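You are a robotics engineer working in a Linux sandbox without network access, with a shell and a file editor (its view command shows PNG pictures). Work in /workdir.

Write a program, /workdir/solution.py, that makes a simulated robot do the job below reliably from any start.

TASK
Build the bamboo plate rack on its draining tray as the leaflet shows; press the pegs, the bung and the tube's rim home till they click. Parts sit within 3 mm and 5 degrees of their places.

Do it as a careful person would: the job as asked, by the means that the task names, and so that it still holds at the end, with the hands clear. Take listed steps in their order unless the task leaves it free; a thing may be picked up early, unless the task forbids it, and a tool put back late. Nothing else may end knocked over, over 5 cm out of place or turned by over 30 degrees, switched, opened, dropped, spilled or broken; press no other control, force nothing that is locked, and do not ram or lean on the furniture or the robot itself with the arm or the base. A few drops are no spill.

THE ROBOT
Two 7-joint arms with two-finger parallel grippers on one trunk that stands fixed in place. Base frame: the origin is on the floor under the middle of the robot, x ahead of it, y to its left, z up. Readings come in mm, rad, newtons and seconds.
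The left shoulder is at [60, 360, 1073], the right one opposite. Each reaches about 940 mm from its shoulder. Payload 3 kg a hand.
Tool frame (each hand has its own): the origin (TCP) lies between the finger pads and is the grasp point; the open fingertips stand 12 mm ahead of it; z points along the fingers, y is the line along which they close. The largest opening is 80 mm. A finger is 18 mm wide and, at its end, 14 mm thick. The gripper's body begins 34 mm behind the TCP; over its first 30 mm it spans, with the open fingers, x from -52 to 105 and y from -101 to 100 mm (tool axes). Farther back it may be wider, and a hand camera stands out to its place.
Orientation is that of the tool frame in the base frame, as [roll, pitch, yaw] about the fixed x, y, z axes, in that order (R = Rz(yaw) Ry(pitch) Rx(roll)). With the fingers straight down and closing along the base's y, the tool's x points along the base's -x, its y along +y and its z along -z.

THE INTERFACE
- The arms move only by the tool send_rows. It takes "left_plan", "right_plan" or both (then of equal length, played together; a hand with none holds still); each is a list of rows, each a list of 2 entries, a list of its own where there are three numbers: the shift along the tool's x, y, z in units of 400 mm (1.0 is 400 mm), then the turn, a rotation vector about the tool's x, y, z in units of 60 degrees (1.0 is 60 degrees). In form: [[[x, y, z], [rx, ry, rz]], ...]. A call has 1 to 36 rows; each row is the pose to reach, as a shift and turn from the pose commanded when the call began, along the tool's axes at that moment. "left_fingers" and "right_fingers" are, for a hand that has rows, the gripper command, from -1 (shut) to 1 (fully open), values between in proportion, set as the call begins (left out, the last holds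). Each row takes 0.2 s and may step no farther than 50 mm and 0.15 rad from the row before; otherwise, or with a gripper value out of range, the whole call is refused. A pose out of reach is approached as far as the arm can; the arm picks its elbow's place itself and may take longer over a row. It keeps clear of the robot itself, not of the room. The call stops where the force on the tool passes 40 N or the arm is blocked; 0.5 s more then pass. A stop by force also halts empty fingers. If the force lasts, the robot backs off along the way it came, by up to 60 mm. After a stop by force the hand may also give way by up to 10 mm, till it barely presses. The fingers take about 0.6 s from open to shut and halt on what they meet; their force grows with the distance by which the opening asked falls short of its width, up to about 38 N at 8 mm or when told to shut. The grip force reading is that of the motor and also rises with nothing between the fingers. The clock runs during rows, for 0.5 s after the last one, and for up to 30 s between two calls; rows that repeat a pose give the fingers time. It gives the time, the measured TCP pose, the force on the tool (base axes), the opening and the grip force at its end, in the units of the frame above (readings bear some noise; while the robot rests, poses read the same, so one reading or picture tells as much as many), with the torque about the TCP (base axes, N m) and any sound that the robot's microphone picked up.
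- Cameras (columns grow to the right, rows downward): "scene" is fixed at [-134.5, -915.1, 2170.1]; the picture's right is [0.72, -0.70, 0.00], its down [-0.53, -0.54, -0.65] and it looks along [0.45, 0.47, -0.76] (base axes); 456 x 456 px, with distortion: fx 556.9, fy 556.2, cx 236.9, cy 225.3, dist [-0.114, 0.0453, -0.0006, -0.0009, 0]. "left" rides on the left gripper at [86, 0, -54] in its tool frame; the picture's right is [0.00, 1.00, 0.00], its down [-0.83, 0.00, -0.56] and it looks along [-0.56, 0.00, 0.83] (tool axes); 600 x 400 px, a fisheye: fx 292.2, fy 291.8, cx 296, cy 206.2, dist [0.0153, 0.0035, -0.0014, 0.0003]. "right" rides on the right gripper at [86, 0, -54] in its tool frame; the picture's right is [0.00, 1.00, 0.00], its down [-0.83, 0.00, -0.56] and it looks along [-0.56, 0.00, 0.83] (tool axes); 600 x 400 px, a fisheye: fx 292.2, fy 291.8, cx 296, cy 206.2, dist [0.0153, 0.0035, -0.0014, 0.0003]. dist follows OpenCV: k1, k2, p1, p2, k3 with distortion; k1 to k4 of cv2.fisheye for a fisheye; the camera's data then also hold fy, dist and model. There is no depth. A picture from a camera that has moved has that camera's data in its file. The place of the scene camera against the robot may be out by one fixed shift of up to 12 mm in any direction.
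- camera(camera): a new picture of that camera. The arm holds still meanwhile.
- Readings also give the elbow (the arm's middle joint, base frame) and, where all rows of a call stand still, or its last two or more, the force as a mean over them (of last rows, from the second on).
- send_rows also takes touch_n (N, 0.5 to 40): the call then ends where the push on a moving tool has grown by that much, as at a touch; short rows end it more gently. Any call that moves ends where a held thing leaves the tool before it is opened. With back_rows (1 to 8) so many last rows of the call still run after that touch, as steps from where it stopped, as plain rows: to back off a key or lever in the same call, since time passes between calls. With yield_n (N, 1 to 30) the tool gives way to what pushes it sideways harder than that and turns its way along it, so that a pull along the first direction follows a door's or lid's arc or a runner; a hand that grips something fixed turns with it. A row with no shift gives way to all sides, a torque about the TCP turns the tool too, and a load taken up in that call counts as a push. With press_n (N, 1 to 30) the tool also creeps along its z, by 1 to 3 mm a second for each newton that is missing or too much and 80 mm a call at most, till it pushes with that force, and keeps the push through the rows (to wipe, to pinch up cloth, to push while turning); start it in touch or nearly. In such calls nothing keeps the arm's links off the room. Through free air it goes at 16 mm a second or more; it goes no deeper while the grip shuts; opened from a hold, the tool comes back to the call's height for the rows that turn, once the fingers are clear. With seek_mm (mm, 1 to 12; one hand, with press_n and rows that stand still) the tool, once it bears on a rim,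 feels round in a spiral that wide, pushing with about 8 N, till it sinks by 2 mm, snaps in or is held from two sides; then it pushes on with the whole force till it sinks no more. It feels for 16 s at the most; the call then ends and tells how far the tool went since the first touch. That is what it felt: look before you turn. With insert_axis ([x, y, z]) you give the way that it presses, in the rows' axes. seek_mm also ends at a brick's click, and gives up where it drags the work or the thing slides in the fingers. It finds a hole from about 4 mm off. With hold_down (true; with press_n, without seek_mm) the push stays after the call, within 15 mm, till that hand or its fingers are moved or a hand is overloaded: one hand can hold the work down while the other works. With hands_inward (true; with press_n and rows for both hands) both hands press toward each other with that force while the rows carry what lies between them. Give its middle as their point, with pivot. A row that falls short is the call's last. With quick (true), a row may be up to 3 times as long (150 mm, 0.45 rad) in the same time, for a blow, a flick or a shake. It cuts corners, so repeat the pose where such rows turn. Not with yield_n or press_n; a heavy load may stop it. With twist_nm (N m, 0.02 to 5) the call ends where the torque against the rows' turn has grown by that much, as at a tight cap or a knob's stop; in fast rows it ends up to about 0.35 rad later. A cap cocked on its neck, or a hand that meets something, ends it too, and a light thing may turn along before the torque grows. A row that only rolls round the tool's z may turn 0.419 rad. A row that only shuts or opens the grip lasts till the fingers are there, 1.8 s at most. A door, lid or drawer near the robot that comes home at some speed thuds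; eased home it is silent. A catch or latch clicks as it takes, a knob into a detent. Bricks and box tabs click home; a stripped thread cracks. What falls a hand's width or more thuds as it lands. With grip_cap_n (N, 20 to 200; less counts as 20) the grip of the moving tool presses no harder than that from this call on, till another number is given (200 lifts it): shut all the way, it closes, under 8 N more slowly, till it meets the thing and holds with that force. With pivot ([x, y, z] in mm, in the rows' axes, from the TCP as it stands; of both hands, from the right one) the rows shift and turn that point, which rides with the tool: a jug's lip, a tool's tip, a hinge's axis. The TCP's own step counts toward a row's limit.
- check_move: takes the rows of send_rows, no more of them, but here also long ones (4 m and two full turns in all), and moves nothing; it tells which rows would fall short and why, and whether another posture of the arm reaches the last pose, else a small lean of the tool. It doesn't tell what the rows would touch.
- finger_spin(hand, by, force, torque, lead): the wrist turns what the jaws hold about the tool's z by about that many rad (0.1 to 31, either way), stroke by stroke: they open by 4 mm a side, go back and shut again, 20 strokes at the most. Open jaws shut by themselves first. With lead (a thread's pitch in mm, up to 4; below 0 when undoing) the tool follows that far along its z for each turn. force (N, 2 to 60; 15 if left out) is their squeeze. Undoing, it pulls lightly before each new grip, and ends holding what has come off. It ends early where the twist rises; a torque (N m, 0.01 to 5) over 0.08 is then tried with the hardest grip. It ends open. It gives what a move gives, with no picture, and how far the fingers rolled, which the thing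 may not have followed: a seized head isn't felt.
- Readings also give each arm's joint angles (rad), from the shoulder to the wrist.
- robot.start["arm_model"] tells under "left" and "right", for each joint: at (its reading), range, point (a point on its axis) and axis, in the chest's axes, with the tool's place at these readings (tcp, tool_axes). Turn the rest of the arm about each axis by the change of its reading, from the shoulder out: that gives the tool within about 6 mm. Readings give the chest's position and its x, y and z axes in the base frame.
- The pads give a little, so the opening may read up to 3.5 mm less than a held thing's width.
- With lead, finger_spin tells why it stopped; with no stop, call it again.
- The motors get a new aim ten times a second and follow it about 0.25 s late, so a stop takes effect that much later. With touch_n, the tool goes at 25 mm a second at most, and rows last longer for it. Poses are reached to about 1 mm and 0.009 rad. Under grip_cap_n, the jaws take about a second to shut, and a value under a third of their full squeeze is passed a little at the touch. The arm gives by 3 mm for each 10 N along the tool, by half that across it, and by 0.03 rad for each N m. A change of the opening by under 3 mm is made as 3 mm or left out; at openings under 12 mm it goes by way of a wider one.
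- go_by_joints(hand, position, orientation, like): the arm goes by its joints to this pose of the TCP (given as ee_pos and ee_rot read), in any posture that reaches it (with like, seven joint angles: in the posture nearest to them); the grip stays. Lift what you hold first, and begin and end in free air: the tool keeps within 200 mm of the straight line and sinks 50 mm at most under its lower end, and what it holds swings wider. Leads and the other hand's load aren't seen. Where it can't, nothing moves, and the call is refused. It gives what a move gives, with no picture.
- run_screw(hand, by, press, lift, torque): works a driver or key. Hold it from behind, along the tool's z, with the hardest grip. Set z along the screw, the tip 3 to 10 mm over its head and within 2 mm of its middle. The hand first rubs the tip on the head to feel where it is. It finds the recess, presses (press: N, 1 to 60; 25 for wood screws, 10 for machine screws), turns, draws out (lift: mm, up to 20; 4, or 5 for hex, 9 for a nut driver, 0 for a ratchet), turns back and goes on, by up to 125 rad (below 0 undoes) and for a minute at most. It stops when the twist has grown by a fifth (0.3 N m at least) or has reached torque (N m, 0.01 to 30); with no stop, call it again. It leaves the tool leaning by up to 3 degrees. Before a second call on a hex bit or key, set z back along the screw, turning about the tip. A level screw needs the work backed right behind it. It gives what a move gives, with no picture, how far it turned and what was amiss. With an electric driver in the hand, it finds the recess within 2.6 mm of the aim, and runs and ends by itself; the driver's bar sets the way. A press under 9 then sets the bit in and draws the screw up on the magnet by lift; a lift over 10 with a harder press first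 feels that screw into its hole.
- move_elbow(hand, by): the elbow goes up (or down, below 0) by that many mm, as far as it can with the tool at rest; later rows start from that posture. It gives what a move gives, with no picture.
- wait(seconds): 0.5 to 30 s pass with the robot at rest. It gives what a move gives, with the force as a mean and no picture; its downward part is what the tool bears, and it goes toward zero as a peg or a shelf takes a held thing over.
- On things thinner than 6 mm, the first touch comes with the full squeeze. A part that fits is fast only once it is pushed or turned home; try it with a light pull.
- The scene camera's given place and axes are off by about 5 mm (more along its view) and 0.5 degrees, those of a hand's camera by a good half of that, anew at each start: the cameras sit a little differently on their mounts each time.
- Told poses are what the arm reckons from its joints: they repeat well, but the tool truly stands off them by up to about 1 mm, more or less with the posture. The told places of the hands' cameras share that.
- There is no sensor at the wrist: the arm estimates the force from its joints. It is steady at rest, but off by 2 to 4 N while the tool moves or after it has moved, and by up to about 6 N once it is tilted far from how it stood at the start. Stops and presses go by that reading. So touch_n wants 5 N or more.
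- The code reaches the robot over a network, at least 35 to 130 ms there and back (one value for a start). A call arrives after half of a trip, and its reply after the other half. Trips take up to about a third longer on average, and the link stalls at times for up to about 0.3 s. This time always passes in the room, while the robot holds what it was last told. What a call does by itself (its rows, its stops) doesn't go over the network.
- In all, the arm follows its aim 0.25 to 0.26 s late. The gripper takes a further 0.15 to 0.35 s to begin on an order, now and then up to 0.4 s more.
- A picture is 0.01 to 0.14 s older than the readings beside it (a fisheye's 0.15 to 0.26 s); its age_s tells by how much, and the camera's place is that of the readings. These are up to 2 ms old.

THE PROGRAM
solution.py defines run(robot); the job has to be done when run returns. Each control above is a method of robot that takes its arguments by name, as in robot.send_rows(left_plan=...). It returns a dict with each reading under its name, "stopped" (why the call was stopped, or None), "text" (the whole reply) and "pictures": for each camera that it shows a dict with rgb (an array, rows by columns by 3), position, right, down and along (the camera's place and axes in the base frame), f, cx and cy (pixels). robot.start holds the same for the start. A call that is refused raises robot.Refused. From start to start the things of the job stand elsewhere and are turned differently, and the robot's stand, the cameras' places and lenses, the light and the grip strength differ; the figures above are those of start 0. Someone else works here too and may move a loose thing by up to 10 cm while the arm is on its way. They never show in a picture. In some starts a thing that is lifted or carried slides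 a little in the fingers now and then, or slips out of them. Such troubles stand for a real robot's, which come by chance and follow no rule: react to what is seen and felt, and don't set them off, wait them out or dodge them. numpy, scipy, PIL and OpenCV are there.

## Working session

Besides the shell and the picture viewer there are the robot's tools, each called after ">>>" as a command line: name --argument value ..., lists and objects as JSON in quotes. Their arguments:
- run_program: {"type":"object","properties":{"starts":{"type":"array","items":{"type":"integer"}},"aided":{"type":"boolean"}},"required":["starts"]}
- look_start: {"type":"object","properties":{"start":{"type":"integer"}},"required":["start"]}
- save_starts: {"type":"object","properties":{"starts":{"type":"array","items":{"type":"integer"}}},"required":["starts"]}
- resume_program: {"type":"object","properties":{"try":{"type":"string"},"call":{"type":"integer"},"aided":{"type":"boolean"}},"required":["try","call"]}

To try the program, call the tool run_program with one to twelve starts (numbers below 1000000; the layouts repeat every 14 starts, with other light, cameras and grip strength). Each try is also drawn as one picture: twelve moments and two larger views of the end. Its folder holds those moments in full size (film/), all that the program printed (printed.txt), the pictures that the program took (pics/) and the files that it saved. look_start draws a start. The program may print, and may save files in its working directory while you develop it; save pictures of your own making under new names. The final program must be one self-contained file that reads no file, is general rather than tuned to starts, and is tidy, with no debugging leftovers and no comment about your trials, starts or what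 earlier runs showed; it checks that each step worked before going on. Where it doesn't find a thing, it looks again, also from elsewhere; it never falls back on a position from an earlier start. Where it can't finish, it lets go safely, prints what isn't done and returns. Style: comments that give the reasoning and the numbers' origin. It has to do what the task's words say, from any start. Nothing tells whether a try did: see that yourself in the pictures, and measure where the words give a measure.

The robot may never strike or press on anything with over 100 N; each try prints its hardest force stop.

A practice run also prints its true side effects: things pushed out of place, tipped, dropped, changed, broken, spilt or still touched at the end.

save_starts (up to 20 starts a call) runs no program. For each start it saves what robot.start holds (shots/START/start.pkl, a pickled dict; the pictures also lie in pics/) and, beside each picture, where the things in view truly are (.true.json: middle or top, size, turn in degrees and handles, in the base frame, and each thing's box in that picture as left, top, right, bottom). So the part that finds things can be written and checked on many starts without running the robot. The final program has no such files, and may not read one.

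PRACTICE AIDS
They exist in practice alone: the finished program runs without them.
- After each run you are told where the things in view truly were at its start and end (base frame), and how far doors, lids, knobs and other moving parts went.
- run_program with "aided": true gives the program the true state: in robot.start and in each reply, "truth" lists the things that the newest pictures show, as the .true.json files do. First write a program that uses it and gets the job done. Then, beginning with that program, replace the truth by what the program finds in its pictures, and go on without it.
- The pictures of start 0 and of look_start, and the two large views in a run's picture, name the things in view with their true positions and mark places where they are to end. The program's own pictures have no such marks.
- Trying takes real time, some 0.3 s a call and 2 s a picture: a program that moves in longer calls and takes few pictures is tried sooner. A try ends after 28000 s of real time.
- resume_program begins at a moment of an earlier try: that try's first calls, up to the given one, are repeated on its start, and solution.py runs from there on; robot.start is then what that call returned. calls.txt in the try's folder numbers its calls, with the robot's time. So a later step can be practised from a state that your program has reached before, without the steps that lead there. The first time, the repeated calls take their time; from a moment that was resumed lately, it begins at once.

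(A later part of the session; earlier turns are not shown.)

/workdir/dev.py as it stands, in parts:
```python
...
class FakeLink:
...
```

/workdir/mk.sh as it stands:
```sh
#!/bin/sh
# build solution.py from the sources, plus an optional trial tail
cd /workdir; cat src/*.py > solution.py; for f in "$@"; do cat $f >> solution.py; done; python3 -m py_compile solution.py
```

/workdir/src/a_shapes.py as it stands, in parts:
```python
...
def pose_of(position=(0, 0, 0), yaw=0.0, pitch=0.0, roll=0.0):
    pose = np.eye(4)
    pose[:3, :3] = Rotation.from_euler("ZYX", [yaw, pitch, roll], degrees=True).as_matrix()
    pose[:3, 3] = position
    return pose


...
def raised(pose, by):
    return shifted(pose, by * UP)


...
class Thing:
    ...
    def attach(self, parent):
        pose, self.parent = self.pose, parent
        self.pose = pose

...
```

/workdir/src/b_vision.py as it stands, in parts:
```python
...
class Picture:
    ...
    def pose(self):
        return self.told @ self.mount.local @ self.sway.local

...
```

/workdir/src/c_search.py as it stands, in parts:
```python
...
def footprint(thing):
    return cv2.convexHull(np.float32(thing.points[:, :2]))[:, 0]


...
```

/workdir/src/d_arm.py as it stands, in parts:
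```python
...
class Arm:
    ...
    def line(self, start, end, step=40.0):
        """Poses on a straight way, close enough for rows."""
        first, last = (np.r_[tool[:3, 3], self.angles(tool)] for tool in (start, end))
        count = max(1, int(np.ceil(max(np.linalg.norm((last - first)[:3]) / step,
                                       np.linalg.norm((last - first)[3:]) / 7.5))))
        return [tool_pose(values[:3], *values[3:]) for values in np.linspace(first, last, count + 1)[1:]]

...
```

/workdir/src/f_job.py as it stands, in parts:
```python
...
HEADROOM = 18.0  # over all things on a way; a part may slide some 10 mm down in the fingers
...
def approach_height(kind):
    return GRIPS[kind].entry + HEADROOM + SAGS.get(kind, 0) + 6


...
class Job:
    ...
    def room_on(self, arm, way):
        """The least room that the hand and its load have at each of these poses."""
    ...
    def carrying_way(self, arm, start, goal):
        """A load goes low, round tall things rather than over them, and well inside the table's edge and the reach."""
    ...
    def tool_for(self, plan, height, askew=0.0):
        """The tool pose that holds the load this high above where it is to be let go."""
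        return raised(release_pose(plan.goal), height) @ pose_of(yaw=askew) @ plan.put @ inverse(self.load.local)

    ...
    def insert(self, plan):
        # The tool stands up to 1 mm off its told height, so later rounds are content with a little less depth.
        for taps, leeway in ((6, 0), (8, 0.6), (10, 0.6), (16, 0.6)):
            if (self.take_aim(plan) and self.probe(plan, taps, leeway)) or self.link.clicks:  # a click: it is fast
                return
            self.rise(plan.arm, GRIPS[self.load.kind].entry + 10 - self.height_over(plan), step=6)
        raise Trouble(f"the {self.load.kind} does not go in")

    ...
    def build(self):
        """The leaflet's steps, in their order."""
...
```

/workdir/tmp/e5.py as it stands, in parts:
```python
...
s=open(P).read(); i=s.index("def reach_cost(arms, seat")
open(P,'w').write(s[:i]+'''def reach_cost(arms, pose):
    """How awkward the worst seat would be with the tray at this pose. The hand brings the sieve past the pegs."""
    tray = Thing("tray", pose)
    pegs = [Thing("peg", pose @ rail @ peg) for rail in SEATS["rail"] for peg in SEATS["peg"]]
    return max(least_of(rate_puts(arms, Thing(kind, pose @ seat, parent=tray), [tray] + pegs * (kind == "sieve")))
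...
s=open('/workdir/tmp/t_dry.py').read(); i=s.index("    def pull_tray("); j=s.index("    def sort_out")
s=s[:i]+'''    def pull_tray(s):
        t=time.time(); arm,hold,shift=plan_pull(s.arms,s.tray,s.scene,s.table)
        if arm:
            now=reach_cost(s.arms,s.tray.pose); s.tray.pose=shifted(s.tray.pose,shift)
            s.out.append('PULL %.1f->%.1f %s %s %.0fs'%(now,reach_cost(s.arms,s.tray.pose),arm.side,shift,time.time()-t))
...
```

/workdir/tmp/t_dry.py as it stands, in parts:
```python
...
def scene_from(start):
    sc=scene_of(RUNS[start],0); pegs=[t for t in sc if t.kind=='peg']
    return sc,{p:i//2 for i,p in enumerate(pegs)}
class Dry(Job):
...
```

```bash
cd /workdir && cat > tmp/t_routes.py <<'E'
"""draw the carrying ways of every layout"""
import sys; sys.path.insert(0,'/workdir/tmp')
from t_dry import *
from PIL import Image, ImageDraw
COL={'peg':'red','tube':'blue','rail':'brown','foot':'orange','bung':'magenta','sieve':'gray','rim':'black'}
def px(p): return ((700-p[1])*0.42,(1120-p[0])*0.42)
class R(Dry):
    def take(s,part,plan):
        Dry.take(s,part,plan); arm=plan.arm
        tool=part.pose@plan.pick@plan.hold
        arm.link.reply[arm.side+'_ee_pos']=tool[:3,3]; arm.link.reply[arm.side+'_ee_rot']=Rotation.from_matrix(tool[:3,:3]).as_euler('xyz'); arm.link.reply[arm.side+'_finger_gap']=plan.width
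        part.attach(arm); arm.aim=tool
        goal=s.tool_for(plan,approach_height(part.kind) if plan.goal.parent else 24)
        lifted=raised(tool,np.clip(HEADROOM-s.room_on(arm,[tool])[0],0,HEADROOM))
        way=np.array(s.carrying_way(arm,lifted,goal)); m=(way@part.local@pose_of(part.shape.middle))[:,:3,3]
        s.d.line([px(p) for p in m],fill=COL[part.kind]); s.hs.append((part.kind,round(m[:,2].max()-max(m[0,2],m[-1,2])),round(np.linalg.norm(np.diff(m[:,:2],axis=0),axis=1).sum())))
ims=[]
for start in map(int,sys.argv[1:]):
    made=scene_from(start); job=R(FakeLink().robot); job.scene,job.columns=made; job.tray=job.scene[0]; job.tray_origin=job.tray.middle; job.table=table; job.out=[]; job.hs=[]
    im=Image.new('RGB',(590,270),'white'); job.d=ImageDraw.Draw(im); job.d.polygon([px(p) for p in table],outline='green'); job.d.text((5,5),str(start),fill='black')
    for t in job.scene: job.d.polygon([px(p) for p in footprint(t)],outline='#999')
    try: job.build()
    except (Trouble,SystemError) as e: print('FAILED',e)
    job.d.polygon([px(p) for p in footprint(job.tray)],outline='cyan')
    print(start,[h[1:] for h in job.hs if h[0] in('peg','tube')],flush=True); ims.append(im)
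W=Image.new('RGB',(590*2,270*((len(ims)+1)//2)),'white')
for i,im in enumerate(ims): W.paste(im,(590*(i%2),270*(i//2)))
W.save('tmp/a.png')
E
time ./py tmp/t_routes.py 0 1 2 3 4 5 6 13
```

```text
0 [(0, 498), (0, 367), (0, 275), (0, 299), (0, 223), (0, 453), (0, 374), (0, 327), (0, 245), (0, 221), (0, 345)]
1 [(0, 369), (0, 294), (0, 257), (0, 226), (0, 255), (0, 394), (0, 364), (0, 303), (0, 284), (0, 274), (0, 315)]
2 [(0, 447), (0, 328), (0, 298), (0, 276), (0, 392), (0, 401), (0, 340), (0, 317), (0, 339), (0, 336), (0, 242)]
3 [(0, 386), (0, 353), (0, 284), (0, 254), (0, 231), (0, 422), (0, 367), (0, 315), (0, 270), (0, 235), (0, 320)]
4 [(0, 306), (0, 309), (0, 297), (0, 262), (0, 367), (38, 440), (1, 345), (17, 363), (1, 406), (14, 491), (0, 359)]
5 [(0, 352), (0, 312), (0, 278), (0, 332), (0, 278), (0, 423), (0, 364), (0, 340), (0, 288), (0, 288), (0, 291)]
6 [(0, 236), (0, 221), (0, 274), (0, 271), (18, 383), (0, 214), (0, 191), (0, 160), (0, 235), (0, 308), (23, 401)]
13 [(0, 406), (0, 384), (0, 338), (0, 299), (0, 267), (0, 461), (0, 419), (0, 350), (0, 317), (0, 331), (0, 306)]
real	4m56.335s
user	4m51.754s
sys	0m1.262s
```

View /workdir/tmp/a.png

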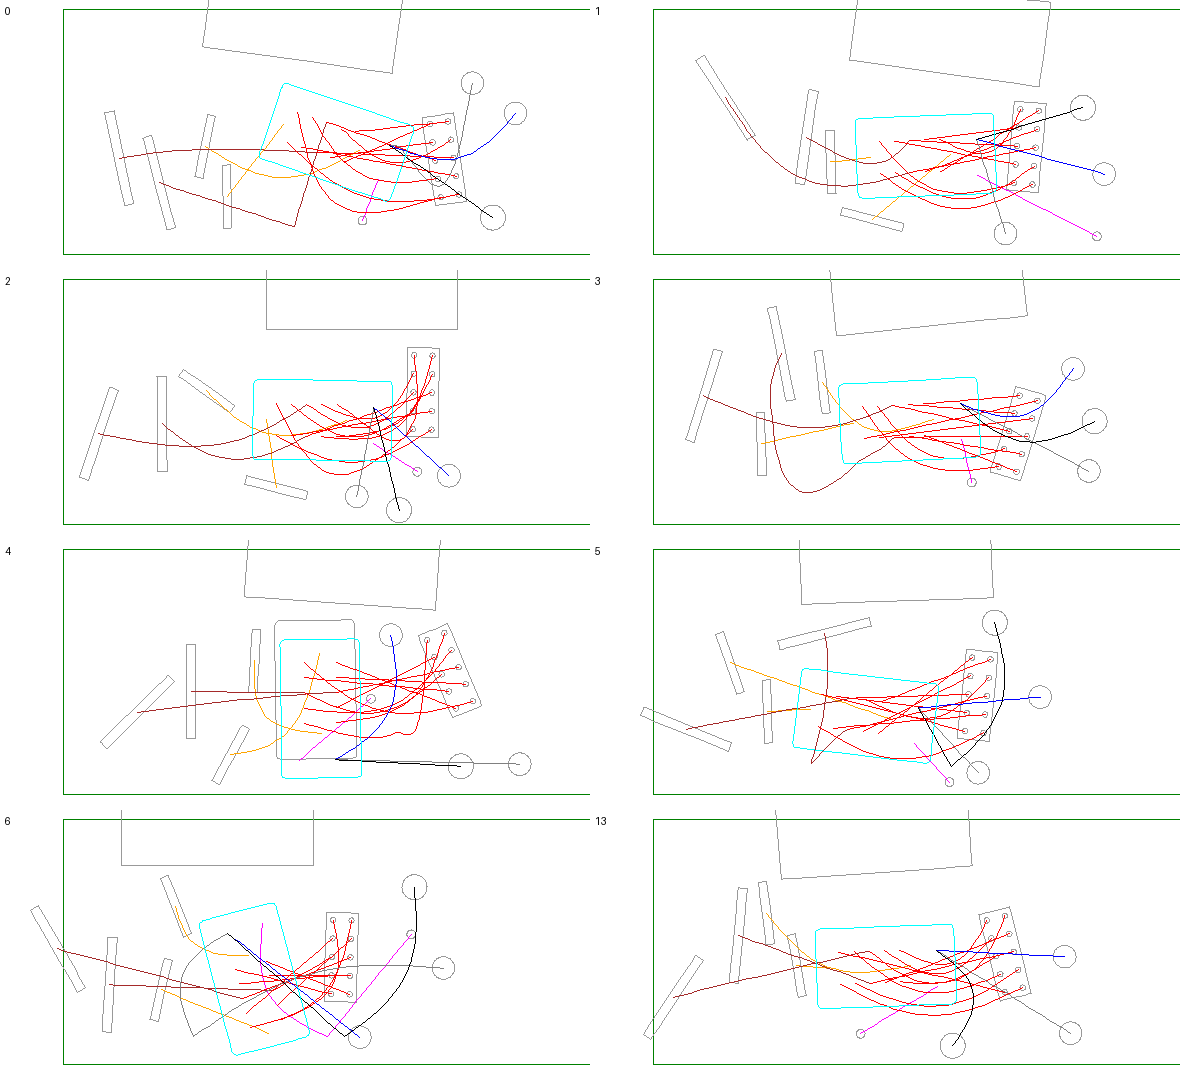

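```bash
cd /workdir && ./mk.sh tmp/log.py
```

```text
(no output)
```

>>> run_program --starts '[109,111,115,118,119,120,121,122,123,124,125,126]'

```text
start 109: the program ran to its end; ended at 1033 s after 431 calls; force stops 0; side effects: none; picture: runs/052_start109/film.png
truly, at the start (base frame, mm): draining tray middle [766.0, -76.0, 751.0], turned 174.0 degrees; rack foot middle [650.0, 157.0, 752.0], turned 53.0 degrees; rack rail middle [841.0, 336.0, 751.0], turned -177.0 degrees; rack foot middle [809.0, 220.0, 752.0], turned -33.0 degrees; rack rail middle [674.0, 420.0, 751.0], turned 15.0 degrees; drain sieve middle [684.0, -437.0, 744.0], turned 36.0 degrees; chopstick tube middle [771.0, -439.0, 792.0], turned -71.0 degrees; rack peg middle [610.0, -285.0, 784.0], turned -74.0 degrees; rack peg middle [652.0, -273.0, 784.0], turned -74.0 degrees; rack peg middle [694.0, -261.0, 784.0], turned -74.0 degrees; rack peg middle [737.0, -249.0, 784.0], turned -74.0 degrees; rack peg middle [779.0, -237.0, 784.0], turned -74.0 degrees; rack peg middle [622.0, -328.0, 784.0], turned -74.0 degrees; rack peg middle [664.0, -316.0, 784.0], turned -74.0 degrees; rack peg middle [706.0, -303.0, 784.0], turned -74.0 degrees; rack peg middle [749.0, -291.0, 784.0], turned -74.0 degrees
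truly, at the end (base frame, mm): draining tray middle [720.0, -35.0, 751.0], turned 175.0 degrees; rack foot middle [853.0, -46.0, 756.0], turned 85.0 degrees; rack rail middle [761.0, 1.0, 765.0], turned 175.0 degrees; rack foot middle [662.0, -28.0, 756.0], turned -95.0 degrees; rack rail middle [754.0, -75.0, 765.0], turned 175.0 degrees; chopstick tube middle [596.0, -58.0, 805.0], turned -67.0 degrees; rack peg middle [826.0, -82.0, 804.0], turned -65.0 degrees; rack peg middle [790.0, -79.0, 804.0], turned -80.0 degrees; rack peg middle [761.0, 1.0, 804.0], turned -81.0 degrees; rack peg middle [725.0, 4.0, 804.0], turned -80.0 degrees; rack peg middle [689.0, 7.0, 804.0], turned 10.0 degrees; rack peg middle [833.0, -6.0, 804.0], turned -36.0 degrees; rack peg middle [797.0, -2.0, 804.0], turned -80.0 degrees; rack peg middle [754.0, -75.0, 804.0], turned -80.0 degrees; rack peg middle [718.0, -72.0, 804.0], turned -80.0 degrees; rack peg middle [682.0, -69.0, 804.0], turned -80.0 degrees
The rack is built.

start 111: the program ran to its end; ended at 1177 s after 501 calls; force stops 0; side effects: none; picture: runs/052_start111/film.png
truly, at the start (base frame, mm): draining tray middle [747.0, -4.0, 751.0], turned -88.0 degrees; rack foot middle [750.0, 208.0, 752.0], turned 10.0 degrees; rack rail middle [821.0, 347.0, 751.0], turned -5.0 degrees; rack foot middle [875.0, 280.0, 752.0], turned 7.0 degrees; rack rail middle [674.0, 502.0, 751.0], turned 146.0 degrees; drain sieve middle [586.0, -444.0, 744.0], turned -50.0 degrees; chopstick tube middle [769.0, -429.0, 792.0], turned -165.0 degrees; rack peg middle [685.0, -287.0, 784.0], turned -76.0 degrees; rack peg middle [728.0, -276.0, 784.0], turned -76.0 degrees; rack peg middle [771.0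, -266.0, 784.0], turned -76.0 degrees; rack peg middle [813.0, -255.0, 784.0], turned -76.0 degrees; rack peg middle [856.0, -245.0, 784.0], turned -76.0 degrees; rack peg middle [696.0, -330.0, 784.0], turned -76.0 degrees; rack peg middle [738.0, -319.0, 784.0], turned -76.0 degrees; rack peg middle [781.0, -309.0, 784.0], turned -76.0 degrees; rack peg middle [824.0, -298.0, 784.0], turned -76.0 degrees
truly, at the end (base frame, mm): draining tray middle [748.0, -3.0, 751.0], turned -88.0 degrees; rack foot middle [743.0, 130.0, 756.0], turned 2.0 degrees; rack rail middle [708.0, 33.0, 765.0], turned -88.0 degrees; rack foot middle [750.0, -62.0, 756.0], turned 2.0 degrees; rack rail middle [784.0, 36.0, 765.0], turned 92.0 degrees; drain sieve middle [788.0, -124.0, 748.0], turned -51.0 degrees; chopstick tube middle [786.0, -123.0, 805.0], turned -173.0 degrees; rack peg middle [787.0, -36.0, 804.0], turned -13.0 degrees; rack peg middle [785.0, 0.0, 804.0], turned -27.0 degrees; rack peg middle [784.0, 36.0, 804.0], turned -43.0 degrees; rack peg middle [783.0, 72.0, 804.0], turned -43.0 degrees; rack peg middle [781.0, 108.0, 804.0], turned -43.0 degrees; rack peg middle [705.0, 104.0, 804.0], turned -73.0 degrees; rack peg middle [707.0, 69.0, 804.0], turned -73.0 degrees; rack peg middle [708.0, 33.0, 804.0], turned -72.0 degrees; rack peg middle [709.0, -3.0, 804.0], turned -73.0 degrees
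The rack is built.

start 115: the program ran to its end; ended at 1237 s after 519 calls; force stops 0; side effects: none; picture: runs/052_start115/film.png
truly, at the start (base frame, mm): draining tray middle [761.0, -61.0, 751.0], turned -87.0 degrees; rack foot middle [853.0, 146.0, 752.0], turned -173.0 degrees; rack rail middle [821.0, 428.0, 751.0], turned 162.0 degrees; rack foot middle [707.0, 293.0, 752.0], turned 1.0 degrees; rack rail middle [921.0, 244.0, 751.0], turned 11.0 degrees; drain sieve middle [638.0, -488.0, 744.0], turned 161.0 degrees; chopstick tube middle [882.0, -451.0, 792.0], turned -58.0 degrees; rack peg middle [649.0, -273.0, 784.0], turned -106.0 degrees; rack peg middle [691.0, -286.0, 784.0], turned -106.0 degrees; rack peg middle [734.0, -298.0, 784.0], turned -106.0 degrees; rack peg middle [776.0, -311.0, 784.0], turned -106.0 degrees; rack peg middle [818.0, -323.0, 784.0], turned -106.0 degrees; rack peg middle [637.0, -316.0, 784.0], turned -106.0 degrees; rack peg middle [679.0, -328.0, 784.0], turned -106.0 degrees; rack peg middle [721.0, -341.0, 784.0], turned -106.0 degrees; rack peg middle [763.0, -353.0, 784.0], turned -106.0 degrees
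truly, at the end (base frame, mm): draining tray middle [762.0, -58.0, 751.0], turned -88.0 degrees; rack foot middle [764.0, -116.0, 756.0], turned -178.0 degrees; rack rail middle [799.0, -19.0, 765.0], turned 92.0 degrees; rack foot middle [758.0, 76.0, 756.0], turned 2.0 degrees; rack rail middle [723.0, -22.0, 765.0], turned -88.0 degrees; drain sieve middle [802.0, -178.0, 748.0], turned 166.0 degrees; chopstick tube middle [801.0, -178.0, 805.0], turned -57.0 degrees; rack peg middle [802.0, -91.0, 804.0], turned -29.0 degrees; rack peg middle [800.0, -55.0, 804.0], turned -104.0 degrees; rack peg middle [723.0, -21.0, 804.0], turned -104.0 degrees; rack peg middle [724.0, -57.0, 804.0], turned -103.0 degrees; rack peg middle [726.0, -93.0, 804.0], turned -104.0 degrees; rack peg middle [720.0, 50.0, 804.0], turned -103.0 degrees; rack peg middle [722.0, 15.0, 804.0], turned -103.0 degrees; rack peg middle [799.0, -19.0, 804.0], turned 167.0 degrees; rack peg middle [798.0, 17.0, 804.0], turned 152.0 degrees
The rack is built.

start 118: the program ran to its end; ended at 1101 s after 474 calls; force stops 0; side effects: none; picture: runs/052_start118/film.png
truly, at the start (base frame, mm): draining tray middle [717.0, 95.0, 751.0], turned 15.0 degrees; rack foot middle [692.0, 317.0, 752.0], turned -13.0 degrees; rack rail middle [704.0, 440.0, 751.0], turned -4.0 degrees; rack foot middle [891.0, 282.0, 752.0], turned 21.0 degrees; rack rail middle [790.0, 563.0, 751.0], turned 30.0 degrees; drain sieve middle [742.0, -355.0, 744.0], turned 59.0 degrees; chopstick tube middle [579.0, -156.0, 792.0], turned 121.0 degrees; rack peg middle [681.0, -88.0, 784.0], turned -92.0 degrees; rack peg middle [725.0, -89.0, 784.0], turned -92.0 degrees; rack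 peg middle [769.0, -90.0, 784.0], turned -92.0 degrees; rack peg middle [813.0, -92.0, 784.0], turned -92.0 degrees; rack peg middle [857.0, -93.0, 784.0], turned -92.0 degrees; rack peg middle [680.0, -132.0, 784.0], turned -92.0 degrees; rack peg middle [724.0, -133.0, 784.0], turned -92.0 degrees; rack peg middle [768.0, -134.0, 784.0], turned -92.0 degrees; rack peg middle [812.0, -136.0, 784.0], turned -92.0 degrees
truly, at the end (base frame, mm): draining tray middle [716.0, 96.0, 751.0], turned 15.0 degrees; rack foot middle [586.0, 62.0, 756.0], turned -75.0 degrees; rack rail middle [688.0, 49.0, 765.0], turned -165.0 degrees; rack foot middle [771.0, 111.0, 756.0], turned 105.0 degrees; rack rail middle [669.0, 123.0, 765.0], turned 15.0 degrees; chopstick tube middle [825.0, 159.0, 805.0], turned 115.0 degrees; rack peg middle [599.0, 105.0, 804.0], turned -91.0 degrees; rack peg middle [723.0, 58.0, 804.0], turned -75.0 degrees; rack peg middle [688.0, 49.0, 804.0], turned -90.0 degrees; rack peg middle [703.0, 132.0, 804.0], turned -75.0 degrees; rack peg middle [618.0, 31.0, 804.0], turned -75.0 degrees; rack peg middle [758.0, 68.0, 804.0], turned -47.0 degrees; rack peg middle [634.0, 114.0, 804.0], turned -91.0 degrees; rack peg middle [669.0, 124.0, 804.0], turned -90.0 degrees; rack peg middle [653.0, 40.0, 804.0], turned -90.0 degrees; rack peg middle [738.0, 141.0, 804.0], turned -75.0 degrees
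The rack is built.

start 119: the program ran to its end; ended at 1109 s after 476 calls; force stops 0; side effects: none; picture: runs/052_start119/film.png
truly, at the start (base frame, mm): draining tray middle [788.0, -101.0, 751.0], turned -80.0 degrees; rack foot middle [735.0, 116.0, 752.0], turned 1.0 degrees; rack rail middle [760.0, 245.0, 751.0], turned 0.0 degrees; rack foot middle [669.0, 165.0, 752.0], turned -177.0 degrees; rack rail middle [781.0, 371.0, 751.0], turned 30.0 degrees; drain sieve middle [631.0, -367.0, 744.0], turned 140.0 degrees; chopstick tube middle [576.0, -459.0, 792.0], turned -38.0 degrees; rack peg middle [735.0, -370.0, 784.0], turned -81.0 degrees; rack peg middle [778.0, -363.0, 784.0], turned -81.0 degrees; rack peg middle [822.0, -356.0, 784.0], turned -81.0 degrees; rack peg middle [865.0, -349.0, 784.0], turned -81.0 degrees; rack peg middle [908.0, -342.0, 784.0], turned -81.0 degrees; rack peg middle [742.0, -413.0, 784.0], turned -81.0 degrees; rack peg middle [785.0, -406.0, 784.0], turned -81.0 degrees; rack peg middle [829.0, -399.0, 784.0], turned -81.0 degrees; rack peg middle [872.0, -392.0, 784.0], turned -81.0 degrees
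truly, at the end (base frame, mm): draining tray middle [791.0, -106.0, 751.0], turned -80.0 degrees; rack foot middle [767.0, 26.0, 756.0], turned 10.0 degrees; rack rail middle [747.0, -75.0, 765.0], turned -80.0 degrees; rack foot middle [802.0, -163.0, 756.0], turned -170.0 degrees; rack rail middle [822.0, -62.0, 765.0], turned 100.0 degrees; chopstick tube middle [846.0, -220.0, 805.0], turned -43.0 degrees; rack peg middle [834.0, -132.0, 804.0], turned -50.0 degrees; rack peg middle [828.0, -97.0, 804.0], turned -81.0 degrees; rack peg middle [822.0, -62.0, 804.0], turned 10.0 degrees; rack peg middle [815.0, -26.0, 804.0], turned -35.0 degrees; rack peg middle [809.0, 9.0, 804.0], turned -65.0 degrees; rack peg middle [735.0, -4.0, 804.0], turned -80.0 degrees; rack peg middle [741.0, -40.0, 804.0], turned -95.0 degrees; rack peg middle [747.0, -75.0, 804.0], turned -95.0 degrees; rack peg middle [754.0, -111.0, 804.0], turned 69.0 degrees; rack peg middle [761.0, -146.0, 804.0], turned 56.0 degrees
The rack is built.

start 120: the program ran to its end; ended at 883 s after 355 calls; force stops 0; side effects: none; picture: runs/052_start120/film.png
truly, at the start (base frame, mm): draining tray middle [758.0, 36.0, 751.0], turned -91.0 degrees; rack foot middle [849.0, 274.0, 752.0], turned -6.0 degrees; rack rail middle [786.0, 376.0, 751.0], turned 1.0 degrees; rack foot middle [650.0, 332.0, 752.0], turned -4.0 degrees; rack rail middle [703.0, 469.0, 751.0], turned 17.0 degrees; drain sieve middle [699.0, -350.0, 744.0], turned -119.0 degrees; chopstick tube middle [819.0, -418.0, 792.0], turned 54.0 degrees; rack peg middle [672.0, -173.0, 784.0], turned -90.0 degrees; rack peg middle [716.0, -173.0, 784.0], turned -90.0 degrees; rack peg middle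 [760.0, -173.0, 784.0], turned -90.0 degrees; rack peg middle [804.0, -173.0, 784.0], turned -90.0 degrees; rack peg middle [848.0, -173.0, 784.0], turned -90.0 degrees; rack peg middle [672.0, -217.0, 784.0], turned -90.0 degrees; rack peg middle [716.0, -217.0, 784.0], turned -90.0 degrees; rack peg middle [760.0, -217.0, 784.0], turned -90.0 degrees; rack peg middle [804.0, -217.0, 784.0], turned -90.0 degrees
truly, at the end (base frame, mm): draining tray middle [757.0, 32.0, 751.0], turned -91.0 degrees; rack foot middle [756.0, -26.0, 756.0], turned -1.0 degrees; rack rail middle [796.0, 69.0, 765.0], turned -91.0 degrees; rack foot middle [759.0, 166.0, 756.0], turned -1.0 degrees; rack rail middle [719.0, 71.0, 765.0], turned -91.0 degrees; drain sieve middle [699.0, -350.0, 744.0], turned -119.0 degrees; chopstick tube middle [819.0, -418.0, 792.0], turned 54.0 degrees; rack peg middle [797.0, 141.0, 804.0], turned -76.0 degrees; rack peg middle [796.0, 105.0, 804.0], turned -2.0 degrees; rack peg middle [796.0, 69.0, 804.0], turned -1.0 degrees; rack peg middle [795.0, 33.0, 804.0], turned -45.0 degrees; rack peg middle [795.0, -3.0, 804.0], turned -46.0 degrees; rack peg middle [720.0, 143.0, 804.0], turned -76.0 degrees; rack peg middle [720.0, 107.0, 804.0], turned 14.0 degrees; rack peg middle [756.0, -122.0, 755.0], turned 79.0 degrees; rack peg middle [805.0, -217.0, 784.0], turned -90.0 degrees
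Not finished: no hand can take the peg.
Still to be fitted: 1 x tube, 1 x rim, 1 x sieve, 3 x peg

start 121: the program ran to its end; ended at 933 s after 396 calls; force stops 0; side effects: none; picture: runs/052_start121/film.png
truly, at the start (base frame, mm): draining tray middle [744.0, -44.0, 751.0], turned 99.0 degrees; rack foot middle [699.0, 420.0, 752.0], turned 114.0 degrees; rack rail middle [678.0, 245.0, 751.0], turned 0.0 degrees; rack foot middle [829.0, 173.0, 752.0], turned 2.0 degrees; rack rail middle [762.0, 289.0, 751.0], turned 3.0 degrees; drain sieve middle [570.0, -227.0, 744.0], turned -149.0 degrees; chopstick tube middle [929.0, -390.0, 792.0], turned -138.0 degrees; rack peg middle [631.0, -323.0, 784.0], turned -97.0 degrees; rack peg middle [675.0, -328.0, 784.0], turned -97.0 degrees; rack peg middle [718.0, -334.0, 784.0], turned -97.0 degrees; rack peg middle [762.0, -340.0, 784.0], turned -97.0 degrees; rack peg middle [806.0, -345.0, 784.0], turned -97.0 degrees; rack peg middle [625.0, -366.0, 784.0], turned -97.0 degrees; rack peg middle [669.0, -372.0, 784.0], turned -97.0 degrees; rack peg middle [713.0, -378.0, 784.0], turned -97.0 degrees; rack peg middle [756.0, -383.0, 784.0], turned -97.0 degrees
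truly, at the end (base frame, mm): draining tray middle [745.0, -43.0, 751.0], turned 99.0 degrees; rack foot middle [735.0, 15.0, 756.0], turned -171.0 degrees; rack rail middle [712.0, -85.0, 765.0], turned -81.0 degrees; rack foot middle [764.0, -175.0, 756.0], turned 9.0 degrees; rack rail middle [787.0, -74.0, 765.0], turned -81.0 degrees; drain sieve middle [694.0, 73.0, 748.0], turned -155.0 degrees; chopstick tube middle [693.0, 72.0, 805.0], turned -144.0 degrees; rack peg middle [776.0, -2.0, 804.0], turned -97.0 degrees; rack peg middle [781.0, -38.0, 804.0], turned -97.0 degrees; rack peg middle [787.0, -73.0, 804.0], turned -96.0 degrees; rack peg middle [792.0, -109.0, 804.0], turned -97.0 degrees; rack peg middle [797.0, -145.0, 804.0], turned -97.0 degrees; rack peg middle [701.0, -14.0, 804.0], turned -96.0 degrees; rack peg middle [706.0, -49.0, 804.0], turned -96.0 degrees; rack peg middle [712.0, -85.0, 804.0], turned -96.0 degrees; rack peg middle [717.0, -121.0, 804.0], turned -96.0 degrees
The rack is built.

start 122: the program ran to its end; ended at 1333 s after 575 calls; force stops 0; side effects: none; picture: runs/052_start122/film.png
truly, at the start (base frame, mm): draining tray middle [788.0, 2.0, 751.0], turned -78.0 degrees; rack foot middle [774.0, 240.0, 752.0], turned 3.0 degrees; rack rail middle [690.0, 491.0, 751.0], turned -17.0 degrees; rack foot middle [615.0, 227.0, 752.0], turned -80.0 degrees; rack rail middle [820.0, 343.0, 751.0], turned 170.0 degrees; drain sieve middle [603.0, -461.0, 744.0], turned 57.0 degrees; chopstick tube middle [844.0, -416.0, 792.0], turned -60.0 degrees; rack peg middle [636.0, -227.0, 784.0], turned -92.0 degrees; rack peg middle [680.0, -228.0, 784.0], turned -92.0 degrees; rack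 peg middle [724.0, -230.0, 784.0], turned -92.0 degrees; rack peg middle [768.0, -231.0, 784.0], turned -92.0 degrees; rack peg middle [812.0, -232.0, 784.0], turned -92.0 degrees; rack peg middle [635.0, -271.0, 784.0], turned -92.0 degrees; rack peg middle [679.0, -272.0, 784.0], turned -92.0 degrees; rack peg middle [723.0, -274.0, 784.0], turned -92.0 degrees; rack peg middle [767.0, -275.0, 784.0], turned -92.0 degrees
truly, at the end (base frame, mm): draining tray middle [756.0, 1.0, 751.0], turned -78.0 degrees; rack foot middle [727.0, 131.0, 756.0], turned -168.0 degrees; rack rail middle [785.0, 46.0, 765.0], turned -78.0 degrees; rack foot middle [768.0, -57.0, 756.0], turned -168.0 degrees; rack rail middle [710.0, 29.0, 765.0], turned 102.0 degrees; drain sieve middle [816.0, -111.0, 748.0], turned 68.0 degrees; chopstick tube middle [815.0, -111.0, 805.0], turned -62.0 degrees; rack peg middle [770.0, 116.0, 804.0], turned -63.0 degrees; rack peg middle [777.0, 81.0, 804.0], turned 12.0 degrees; rack peg middle [785.0, 46.0, 804.0], turned -3.0 degrees; rack peg middle [793.0, 11.0, 804.0], turned -3.0 degrees; rack peg middle [800.0, -25.0, 804.0], turned -78.0 degrees; rack peg middle [726.0, -42.0, 804.0], turned -93.0 degrees; rack peg middle [718.0, -6.0, 804.0], turned -93.0 degrees; rack peg middle [710.0, 29.0, 804.0], turned -93.0 degrees; rack peg middle [703.0, 64.0, 804.0], turned -93.0 degrees
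The rack is built.

start 123: the program ran to its end; ended at 1013 s after 431 calls; force stops 0; side effects: none; picture: runs/052_start123/film.png
truly, at the start (base frame, mm): draining tray middle [766.0, -76.0, 751.0], turned 174.0 degrees; rack foot middle [650.0, 157.0, 752.0], turned 53.0 degrees; rack rail middle [841.0, 336.0, 751.0], turned -177.0 degrees; rack foot middle [809.0, 220.0, 752.0], turned -33.0 degrees; rack rail middle [674.0, 420.0, 751.0], turned 15.0 degrees; drain sieve middle [684.0, -437.0, 744.0], turned 36.0 degrees; chopstick tube middle [771.0, -439.0, 792.0], turned -71.0 degrees; rack peg middle [610.0, -285.0, 784.0], turned -74.0 degrees; rack peg middle [652.0, -273.0, 784.0], turned -74.0 degrees; rack peg middle [694.0, -261.0, 784.0], turned -74.0 degrees; rack peg middle [737.0, -249.0, 784.0], turned -74.0 degrees; rack peg middle [779.0, -237.0, 784.0], turned -74.0 degrees; rack peg middle [622.0, -328.0, 784.0], turned -74.0 degrees; rack peg middle [664.0, -316.0, 784.0], turned -74.0 degrees; rack peg middle [706.0, -303.0, 784.0], turned -74.0 degrees; rack peg middle [749.0, -291.0, 784.0], turned -74.0 degrees
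truly, at the end (base frame, mm): draining tray middle [728.0, -96.0, 751.0], turned 175.0 degrees; rack foot middle [861.0, -108.0, 756.0], turned 85.0 degrees; rack rail middle [769.0, -61.0, 765.0], turned 175.0 degrees; rack foot middle [670.0, -90.0, 756.0], turned -95.0 degrees; rack rail middle [762.0, -136.0, 765.0], turned 175.0 degrees; chopstick tube middle [604.0, -119.0, 805.0], turned -77.0 degrees; rack peg middle [833.0, -143.0, 804.0], turned -81.0 degrees; rack peg middle [804.0, -65.0, 804.0], turned -81.0 degrees; rack peg middle [769.0, -61.0, 804.0], turned -80.0 degrees; rack peg middle [733.0, -58.0, 804.0], turned -80.0 degrees; rack peg middle [697.0, -54.0, 804.0], turned -80.0 degrees; rack peg middle [840.0, -68.0, 804.0], turned -50.0 degrees; rack peg middle [798.0, -140.0, 804.0], turned -80.0 degrees; rack peg middle [762.0, -136.0, 804.0], turned -79.0 degrees; rack peg middle [725.0, -133.0, 805.0], turned -80.0 degrees; rack peg middle [690.0, -129.0, 804.0], turned -81.0 degrees
The rack is built.

start 124: the program ran to its end; ended at 1123 s after 474 calls; force stops 0; side effects: none; picture: runs/052_start124/film.png
truly, at the start (base frame, mm): draining tray middle [764.0, 93.0, 751.0], turned -8.0 degrees; rack foot middle [636.0, 330.0, 752.0], turned -16.0 degrees; rack rail middle [816.0, 408.0, 751.0], turned -177.0 degrees; rack foot middle [876.0, 313.0, 752.0], turned 165.0 degrees; rack rail middle [797.0, 484.0, 751.0], turned 15.0 degrees; drain sieve middle [921.0, -418.0, 744.0], turned -144.0 degrees; chopstick tube middle [957.0, -329.0, 792.0], turned 111.0 degrees; rack peg middle [670.0, -199.0, 784.0], turned -92.0 degrees; rack peg middle [714.0, -201.0, 784.0], turned -92.0 degrees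; rack peg middle [758.0, -203.0, 784.0], turned -92.0 degrees; rack peg middle [802.0, -204.0, 784.0], turned -92.0 degrees; rack peg middle [845.0, -206.0, 784.0], turned -92.0 degrees; rack peg middle [668.0, -243.0, 784.0], turned -92.0 degrees; rack peg middle [712.0, -245.0, 784.0], turned -92.0 degrees; rack peg middle [756.0, -247.0, 784.0], turned -92.0 degrees; rack peg middle [800.0, -248.0, 784.0], turned -92.0 degrees
truly, at the end (base frame, mm): draining tray middle [729.0, 125.0, 751.0], turned -9.0 degrees; rack foot middle [597.0, 147.0, 756.0], turned -99.0 degrees; rack rail middle [698.0, 168.0, 765.0], turned 171.0 degrees; rack foot middle [787.0, 116.0, 756.0], turned 81.0 degrees; rack rail middle [686.0, 93.0, 765.0], turned -9.0 degrees; chopstick tube middle [855.0, 140.0, 805.0], turned 115.0 degrees; rack peg middle [770.0, 157.0, 804.0], turned -69.0 degrees; rack peg middle [734.0, 163.0, 804.0], turned -25.0 degrees; rack peg middle [698.0, 168.0, 804.0], turned -39.0 degrees; rack peg middle [663.0, 174.0, 804.0], turned -69.0 degrees; rack peg middle [627.0, 180.0, 804.0], turned -84.0 degrees; rack peg middle [615.0, 105.0, 804.0], turned -84.0 degrees; rack peg middle [686.0, 93.0, 804.0], turned -99.0 degrees; rack peg middle [721.0, 88.0, 804.0], turned -69.0 degrees; rack peg middle [757.0, 82.0, 804.0], turned -69.0 degrees; tube rim middle [855.0, 140.0, 856.0], turned -12.0 degrees
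The rack is built.

start 125: the program ran to its end; ended at 1207 s after 542 calls; force stops 0; side effects: none; picture: runs/052_start125/film.png
truly, at the start (base frame, mm): draining tray middle [747.0, -4.0, 751.0], turned -88.0 degrees; rack foot middle [750.0, 208.0, 752.0], turned 10.0 degrees; rack rail middle [821.0, 347.0, 751.0], turned -5.0 degrees; rack foot middle [875.0, 280.0, 752.0], turned 7.0 degrees; rack rail middle [674.0, 502.0, 751.0], turned 146.0 degrees; drain sieve middle [586.0, -444.0, 744.0], turned -50.0 degrees; chopstick tube middle [769.0, -429.0, 792.0], turned -165.0 degrees; rack peg middle [685.0, -287.0, 784.0], turned -76.0 degrees; rack peg middle [728.0, -276.0, 784.0], turned -76.0 degrees; rack peg middle [771.0, -266.0, 784.0], turned -76.0 degrees; rack peg middle [813.0, -255.0, 784.0], turned -76.0 degrees; rack peg middle [856.0, -245.0, 784.0], turned -76.0 degrees; rack peg middle [696.0, -330.0, 784.0], turned -76.0 degrees; rack peg middle [738.0, -319.0, 784.0], turned -76.0 degrees; rack peg middle [781.0, -309.0, 784.0], turned -76.0 degrees; rack peg middle [824.0, -298.0, 784.0], turned -76.0 degrees
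truly, at the end (base frame, mm): draining tray middle [749.0, -4.0, 751.0], turned -88.0 degrees; rack foot middle [744.0, 129.0, 756.0], turned 2.0 degrees; rack rail middle [709.0, 32.0, 765.0], turned -88.0 degrees; rack foot middle [751.0, -62.0, 756.0], turned 2.0 degrees; rack rail middle [785.0, 35.0, 765.0], turned 92.0 degrees; chopstick tube middle [788.0, -125.0, 805.0], turned -161.0 degrees; rack peg middle [788.0, -37.0, 804.0], turned -147.0 degrees; rack peg middle [787.0, -1.0, 804.0], turned -28.0 degrees; rack peg middle [785.0, 35.0, 804.0], turned -43.0 degrees; rack peg middle [784.0, 71.0, 804.0], turned -43.0 degrees; rack peg middle [783.0, 107.0, 804.0], turned -43.0 degrees; rack peg middle [706.0, 104.0, 804.0], turned -73.0 degrees; rack peg middle [708.0, 68.0, 804.0], turned -73.0 degrees; rack peg middle [709.0, 32.0, 804.0], turned -73.0 degrees; rack peg middle [711.0, -4.0, 804.0], turned -73.0 degrees; rack peg middle [712.0, -40.0, 804.0], turned 61.0 degrees
The rack is built.

start 126: the program ran to its end; ended at 1184 s after 500 calls; force stops 0; side effects: none; picture: runs/052_start126/film.png
truly, at the start (base frame, mm): draining tray middle [781.0, -101.0, 751.0], turned -109.0 degrees; rack foot middle [652.0, 159.0, 752.0], turned -179.0 degrees; rack rail middle [743.0, 415.0, 751.0], turned 12.0 degrees; rack foot middle [771.0, 211.0, 752.0], turned 169.0 degrees; rack rail middle [684.0, 320.0, 751.0], turned -165.0 degrees; drain sieve middle [923.0, -425.0, 744.0], turned 175.0 degrees; chopstick tube middle [851.0, -526.0, 792.0], turned 49.0 degrees; rack peg middle [651.0, -349.0, 784.0], turned -82.0 degrees; rack peg middle [694.0, -343.0, 784.0], turned -82.0 degrees; rack peg middle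 [738.0, -336.0, 784.0], turned -82.0 degrees; rack peg middle [781.0, -330.0, 784.0], turned -82.0 degrees; rack peg middle [825.0, -323.0, 784.0], turned -82.0 degrees; rack peg middle [657.0, -393.0, 784.0], turned -82.0 degrees; rack peg middle [701.0, -386.0, 784.0], turned -82.0 degrees; rack peg middle [744.0, -380.0, 784.0], turned -82.0 degrees; rack peg middle [788.0, -373.0, 784.0], turned -82.0 degrees
truly, at the end (base frame, mm): draining tray middle [782.0, -101.0, 751.0], turned -109.0 degrees; rack foot middle [824.0, 26.0, 756.0], turned 161.0 degrees; rack rail middle [757.0, -53.0, 765.0], turned -109.0 degrees; rack foot middle [763.0, -156.0, 756.0], turned 161.0 degrees; rack rail middle [830.0, -77.0, 765.0], turned -109.0 degrees; drain sieve middle [776.0, -227.0, 748.0], turned -39.0 degrees; chopstick tube middle [776.0, -227.0, 805.0], turned 46.0 degrees; rack peg middle [852.0, -8.0, 804.0], turned -3.0 degrees; rack peg middle [841.0, -43.0, 804.0], turned -49.0 degrees; rack peg middle [830.0, -77.0, 804.0], turned -64.0 degrees; rack peg middle [746.0, -87.0, 804.0], turned -80.0 degrees; rack peg middle [734.0, -121.0, 804.0], turned -80.0 degrees; rack peg middle [780.0, 15.0, 804.0], turned -78.0 degrees; rack peg middle [769.0, -19.0, 804.0], turned -78.0 degrees; rack peg middle [757.0, -53.0, 804.0], turned -76.0 degrees; rack peg middle [818.0, -111.0, 804.0], turned 162.0 degrees
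The rack is built.
```

```bash
cd /workdir && ./st 052 | sed -E 's/ poke-?[01]\.[0-9]+//g; s/ \([0-9. ]+\)//g' | cut -c1-420; ./lg 052_start120 200 | grep -A24 "SLIPPED peg" | grep -v "round view" | head -40
```

```text
052_start109 pull left [-40.7 -23.5   0. ] [-40.   -93.5   19.98] | TROUBLE tray is not where it was | buR 7.7 7.6 7.9 8.7 2.6 !24 | foR 1.3 | foL 0.5 | raL 0.5 | raL 2.0 | pe*5 | peR 11.8 -0.2 | pe*3 | peR 24.4 11.8 5.0 !15 | peR 11.7 10.9 ~4.81 !15 | siR <sieve slip> | tuR 0.7 | riR 1.8 !24
052_start111 buR 2.1 !24 | foL 0.3 | foL <foot slip> {[758.78 193.77 750. ] [0. 1. 0.] pic84} | foL>rest down-0.64 {[700.1 240.05 750. ] [0. 1. 0.] pic106} | foR>rest down-0.68 {[618.27 278.33 815. ] [ 1. -0. -0.] pic133} | foR>rest down0.09 {[699.61 239.54 752. ] [0. 0. 1.] pic159} | foL 1.0 poke6.12 ~0.72 | raL 0.4 | raL 0.4 | peR 12.0 -0.1 | pe*10 | siR 0.8 | tuR 0.5 | riR 2.3 !24
052_start115 buR <bung slip> {[ 642.38 -201.45 750. ] [-0. 0. 1.] pic45} | buR 2.3 !24 | foL <foot slip> {[754.01 -2.11 755.5 ] [-0. 0. -1.] pic80} | foL>rest down-1.37 {[661.62 240.56 815. ] [-1. -0. -0.] pic102} | foR>rest down-0.44 {[700.82 278.29 752. ] [-0. -0. 1.] pic128} | foL 3.4 0.6 | foL 0.5 | raL 0.6 | raL 0.1 | peR 12.0 10.1 ~-0.42 | pe*1 | peR 17.6 11.7 5.6 !15 | peR 11.9 10.8 ~4.90 !15 | peR 12.3 10.7 ~
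052_start118 buR>rest <bung slip> {[601.19 35.49 753.5 ] [ 0. -0. 1.] pic46} | buL 2.5 !24 | foL 0.4 | foL 1.0 | raL 0.8 | raL <rail slip> {[694.86 314.85 751.01] [-0. 0. 1.] pic150} | raL 0.3 | peL 22.9 12.0 -0.0 | pe*9 | peR 12.2 11.2 4.7 !15 | siR>rest down0.11 | siL -1.1 | tuL 0.4 | riR>rest down0.11 | riL 2.0 !24
052_start119 buR 9.1 8.4 8.4 8.8 3.3 !24 | foL 0.4 | foR SLID-16.85 0.5 poke6.04 ~5.94 poke5.94 <foot does not sit right> {[ 808.97 -161.4 755.5 ] [-0. 0. 1.] pic113} | foR 2.6 3.8 3.2 3.0 2.0 | raL>rest down0.27 | raR 0.7 | raL 0.8 | peR 12.0 -0.1 | pe*4 | peR 12.1 10.1 ~0.31 !15 | pe*3 | peR 12.0 10.8 ~0.26 !15 | peR 11.9 7.0 !24 | siR -0.1 | tuR 0.6 | riR 7.3 1.6 !24
052_start120 buR 7.7 8.4 2.9 !24 | foL 0.2 | foL 6.5 0.9 poke5.72 ~0.32 | raL 0.3 | raL 0.6 | pe*1 | peL 12.0 10.9 ~0.59 !15 | peL 11.8 10.7 ~0.29 !15 | peR 11.9 9.5 ~0.89 !15 | peR 12.2 7.2 !24 | pe*2 | peR <peg slip> {[ 755.37 -122.89 753.63] [ 1. 0. -0.09] pic307} DRAGpeg None <no hand can take peg> {[ 755.49 -122.91 753.63] [ 1. 0. -0.09] pic316} DRAGpeg None <no hand can take peg> {[ 755.4 -122.99 753.63] [ 1. 0
052_start121 buR 3.0 !24 | foL 1.2 | foL 6.6 6.5 0.5 | raL 0.3 | raL 0.5 | pe*10 | siR -0.4 | tuR 0.4 | riR 2.0 !24
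052_start122 pull left [-32.   0.   0.] [-90.  -93.5  17. ] | buR <bung is not where it was> {[ 562.05 -236.41 752.93] [-0.79 0.06 0.61] pic55} | buR>rest <bung is not where it was> {[ 560.97 -233.14 750.49] [-1. -0. -0.] pic68} | buR>rest down-2.15 {[ 700.11 -519.95 750.49] [-1. -0. -0.] pic90} | buR>rest down-1.20 {[ 739.95 -521.2 750. ] [ 0. -0. 1.] pic113} | buR 2.8 !24 | foL <foot slip> {[774.35 213.16 750. ] [-
052_start123 pull left [-40.7 -23.5   0. ] [-40.   -93.5   19.98] | buR 7.4 2.4 !24 | foR <foot is not where it was> {[579.79 154.59 752. ] [ 0. -0. 1.] pic82} | foR 5.8 1.5 poke2.44 poke7.02 ~1.22 | foL 0.8 | raL 0.5 | raL 0.6 | pe*2 | peR 12.0 10.4 ~0.79 !15 | pe*7 | siR 0.9 | tuR 0.1 | riR 1.7 !24
052_start124 pull left [-33.23  33.23   0.  ] [-90.  -93.5  17. ] | buL 2.7 !24 | foL 0.5 | foL 1.7 poke6.79 ~0.79 | raL 0.6 | raL 0.5 | pe*1 | peR 12.4 10.2 ~0.90 !15 | peR 12.2 11.1 10.8 ~5.12 !15 | pe*2 | peR 12.3 -0.4 | pe*2 | peR 12.0 11.1 10.7 ~-0.18 !15 | peR 12.0 10.9 ~4.90 !15 | peR 12.3 10.6 ~4.90 !15 | siR>rest down-0.29 | siL -0.7 | tuR>rest down-0.95 | tuL -0.0 | riR>rest down0.17 | riL 1.6 !24
052_start125 buR 7.9 2.4 !24 | foL 0.2 | foL 0.7 | raL <rail slip> {[669.2 487.64 751.01] [ 0. -0. 1.] pic109} | raL 0.2 | raL 0.5 | peR 11.8 -0.3 | peL 21.6 12.0 11.9 11.8 11.7 11.6 11.7 11.4 11.7 11.8 11.9 11.6 11.9 11.5 11.3 11.7 11.4 11.8 11.7 11.5 11.8 0.2 <peg does not go in> down12.36 {[721.44 305.83 746.42] [-1. -0. -0.] pic268} | peL>rest down-1.20 {[740.57 321.36 779.25] [-0. -0. 1.] pic293} | peL 11.8 11.1
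052_start126 buR 2.3 !24 | foL 0.2 | foL -0.0 | raL>rest down0.16 | raR 0.6 | raL 0.0 | pe*1 | peR 12.0 10.7 ~4.80 !15 | pe*1 | peR <peg slip> {[ 767.17 -383.64 783.68] [-0.44 0.02 0.9 ] pic232} | peR>rest <fingers did not close on what they should> {[ 776.56 -498.75 746.42] [-1. 0. -0.] pic249} | peR>rest <peg is not where it was> {[ 818.9 -465.27 746.42] [-1. -0. 0.] pic262} | peR>rest down-0.86 {[658.56 162.14 746
SLIPPED peg [749.64 -140.92 779.28]
TROUBLE the peg slipped out of the fingers
 fits tray ((0.93 2039.75))
refit tray True ([1.43 -2.8 0. ] [-0. 0. 0.05]) pic307
 fits holder ((0.90 1162.92))
refit holder True ([-0.55 1.04 -0. ] [0. -0. 0.07]) pic307
 trace peg 0.98 [754.96 -122.77 752.8 ] [0.98 -0.16 0.12]
 fits peg ((0.56 167.91) (0.64 166.68))
 fits peg ((0.57 145.21) (0.46 150.94) (0.64 166.19) (0.00 105.92))
 votes ()
found peg ((peg True)) [755.37 -122.89 753.63] [1. 0. -0.09] pic307
drag peg None
TROUBLE no hand can take the peg
 fits tray ((0.92 2048.60))
refit tray True ([-0.06 -0.01 0. ] [-0. 0. 0.07]) pic316
 fits holder ((0.92 1237.83))
refit holder True ([0.18 0.05 -0. ] [0. -0. -0.03]) pic316
```

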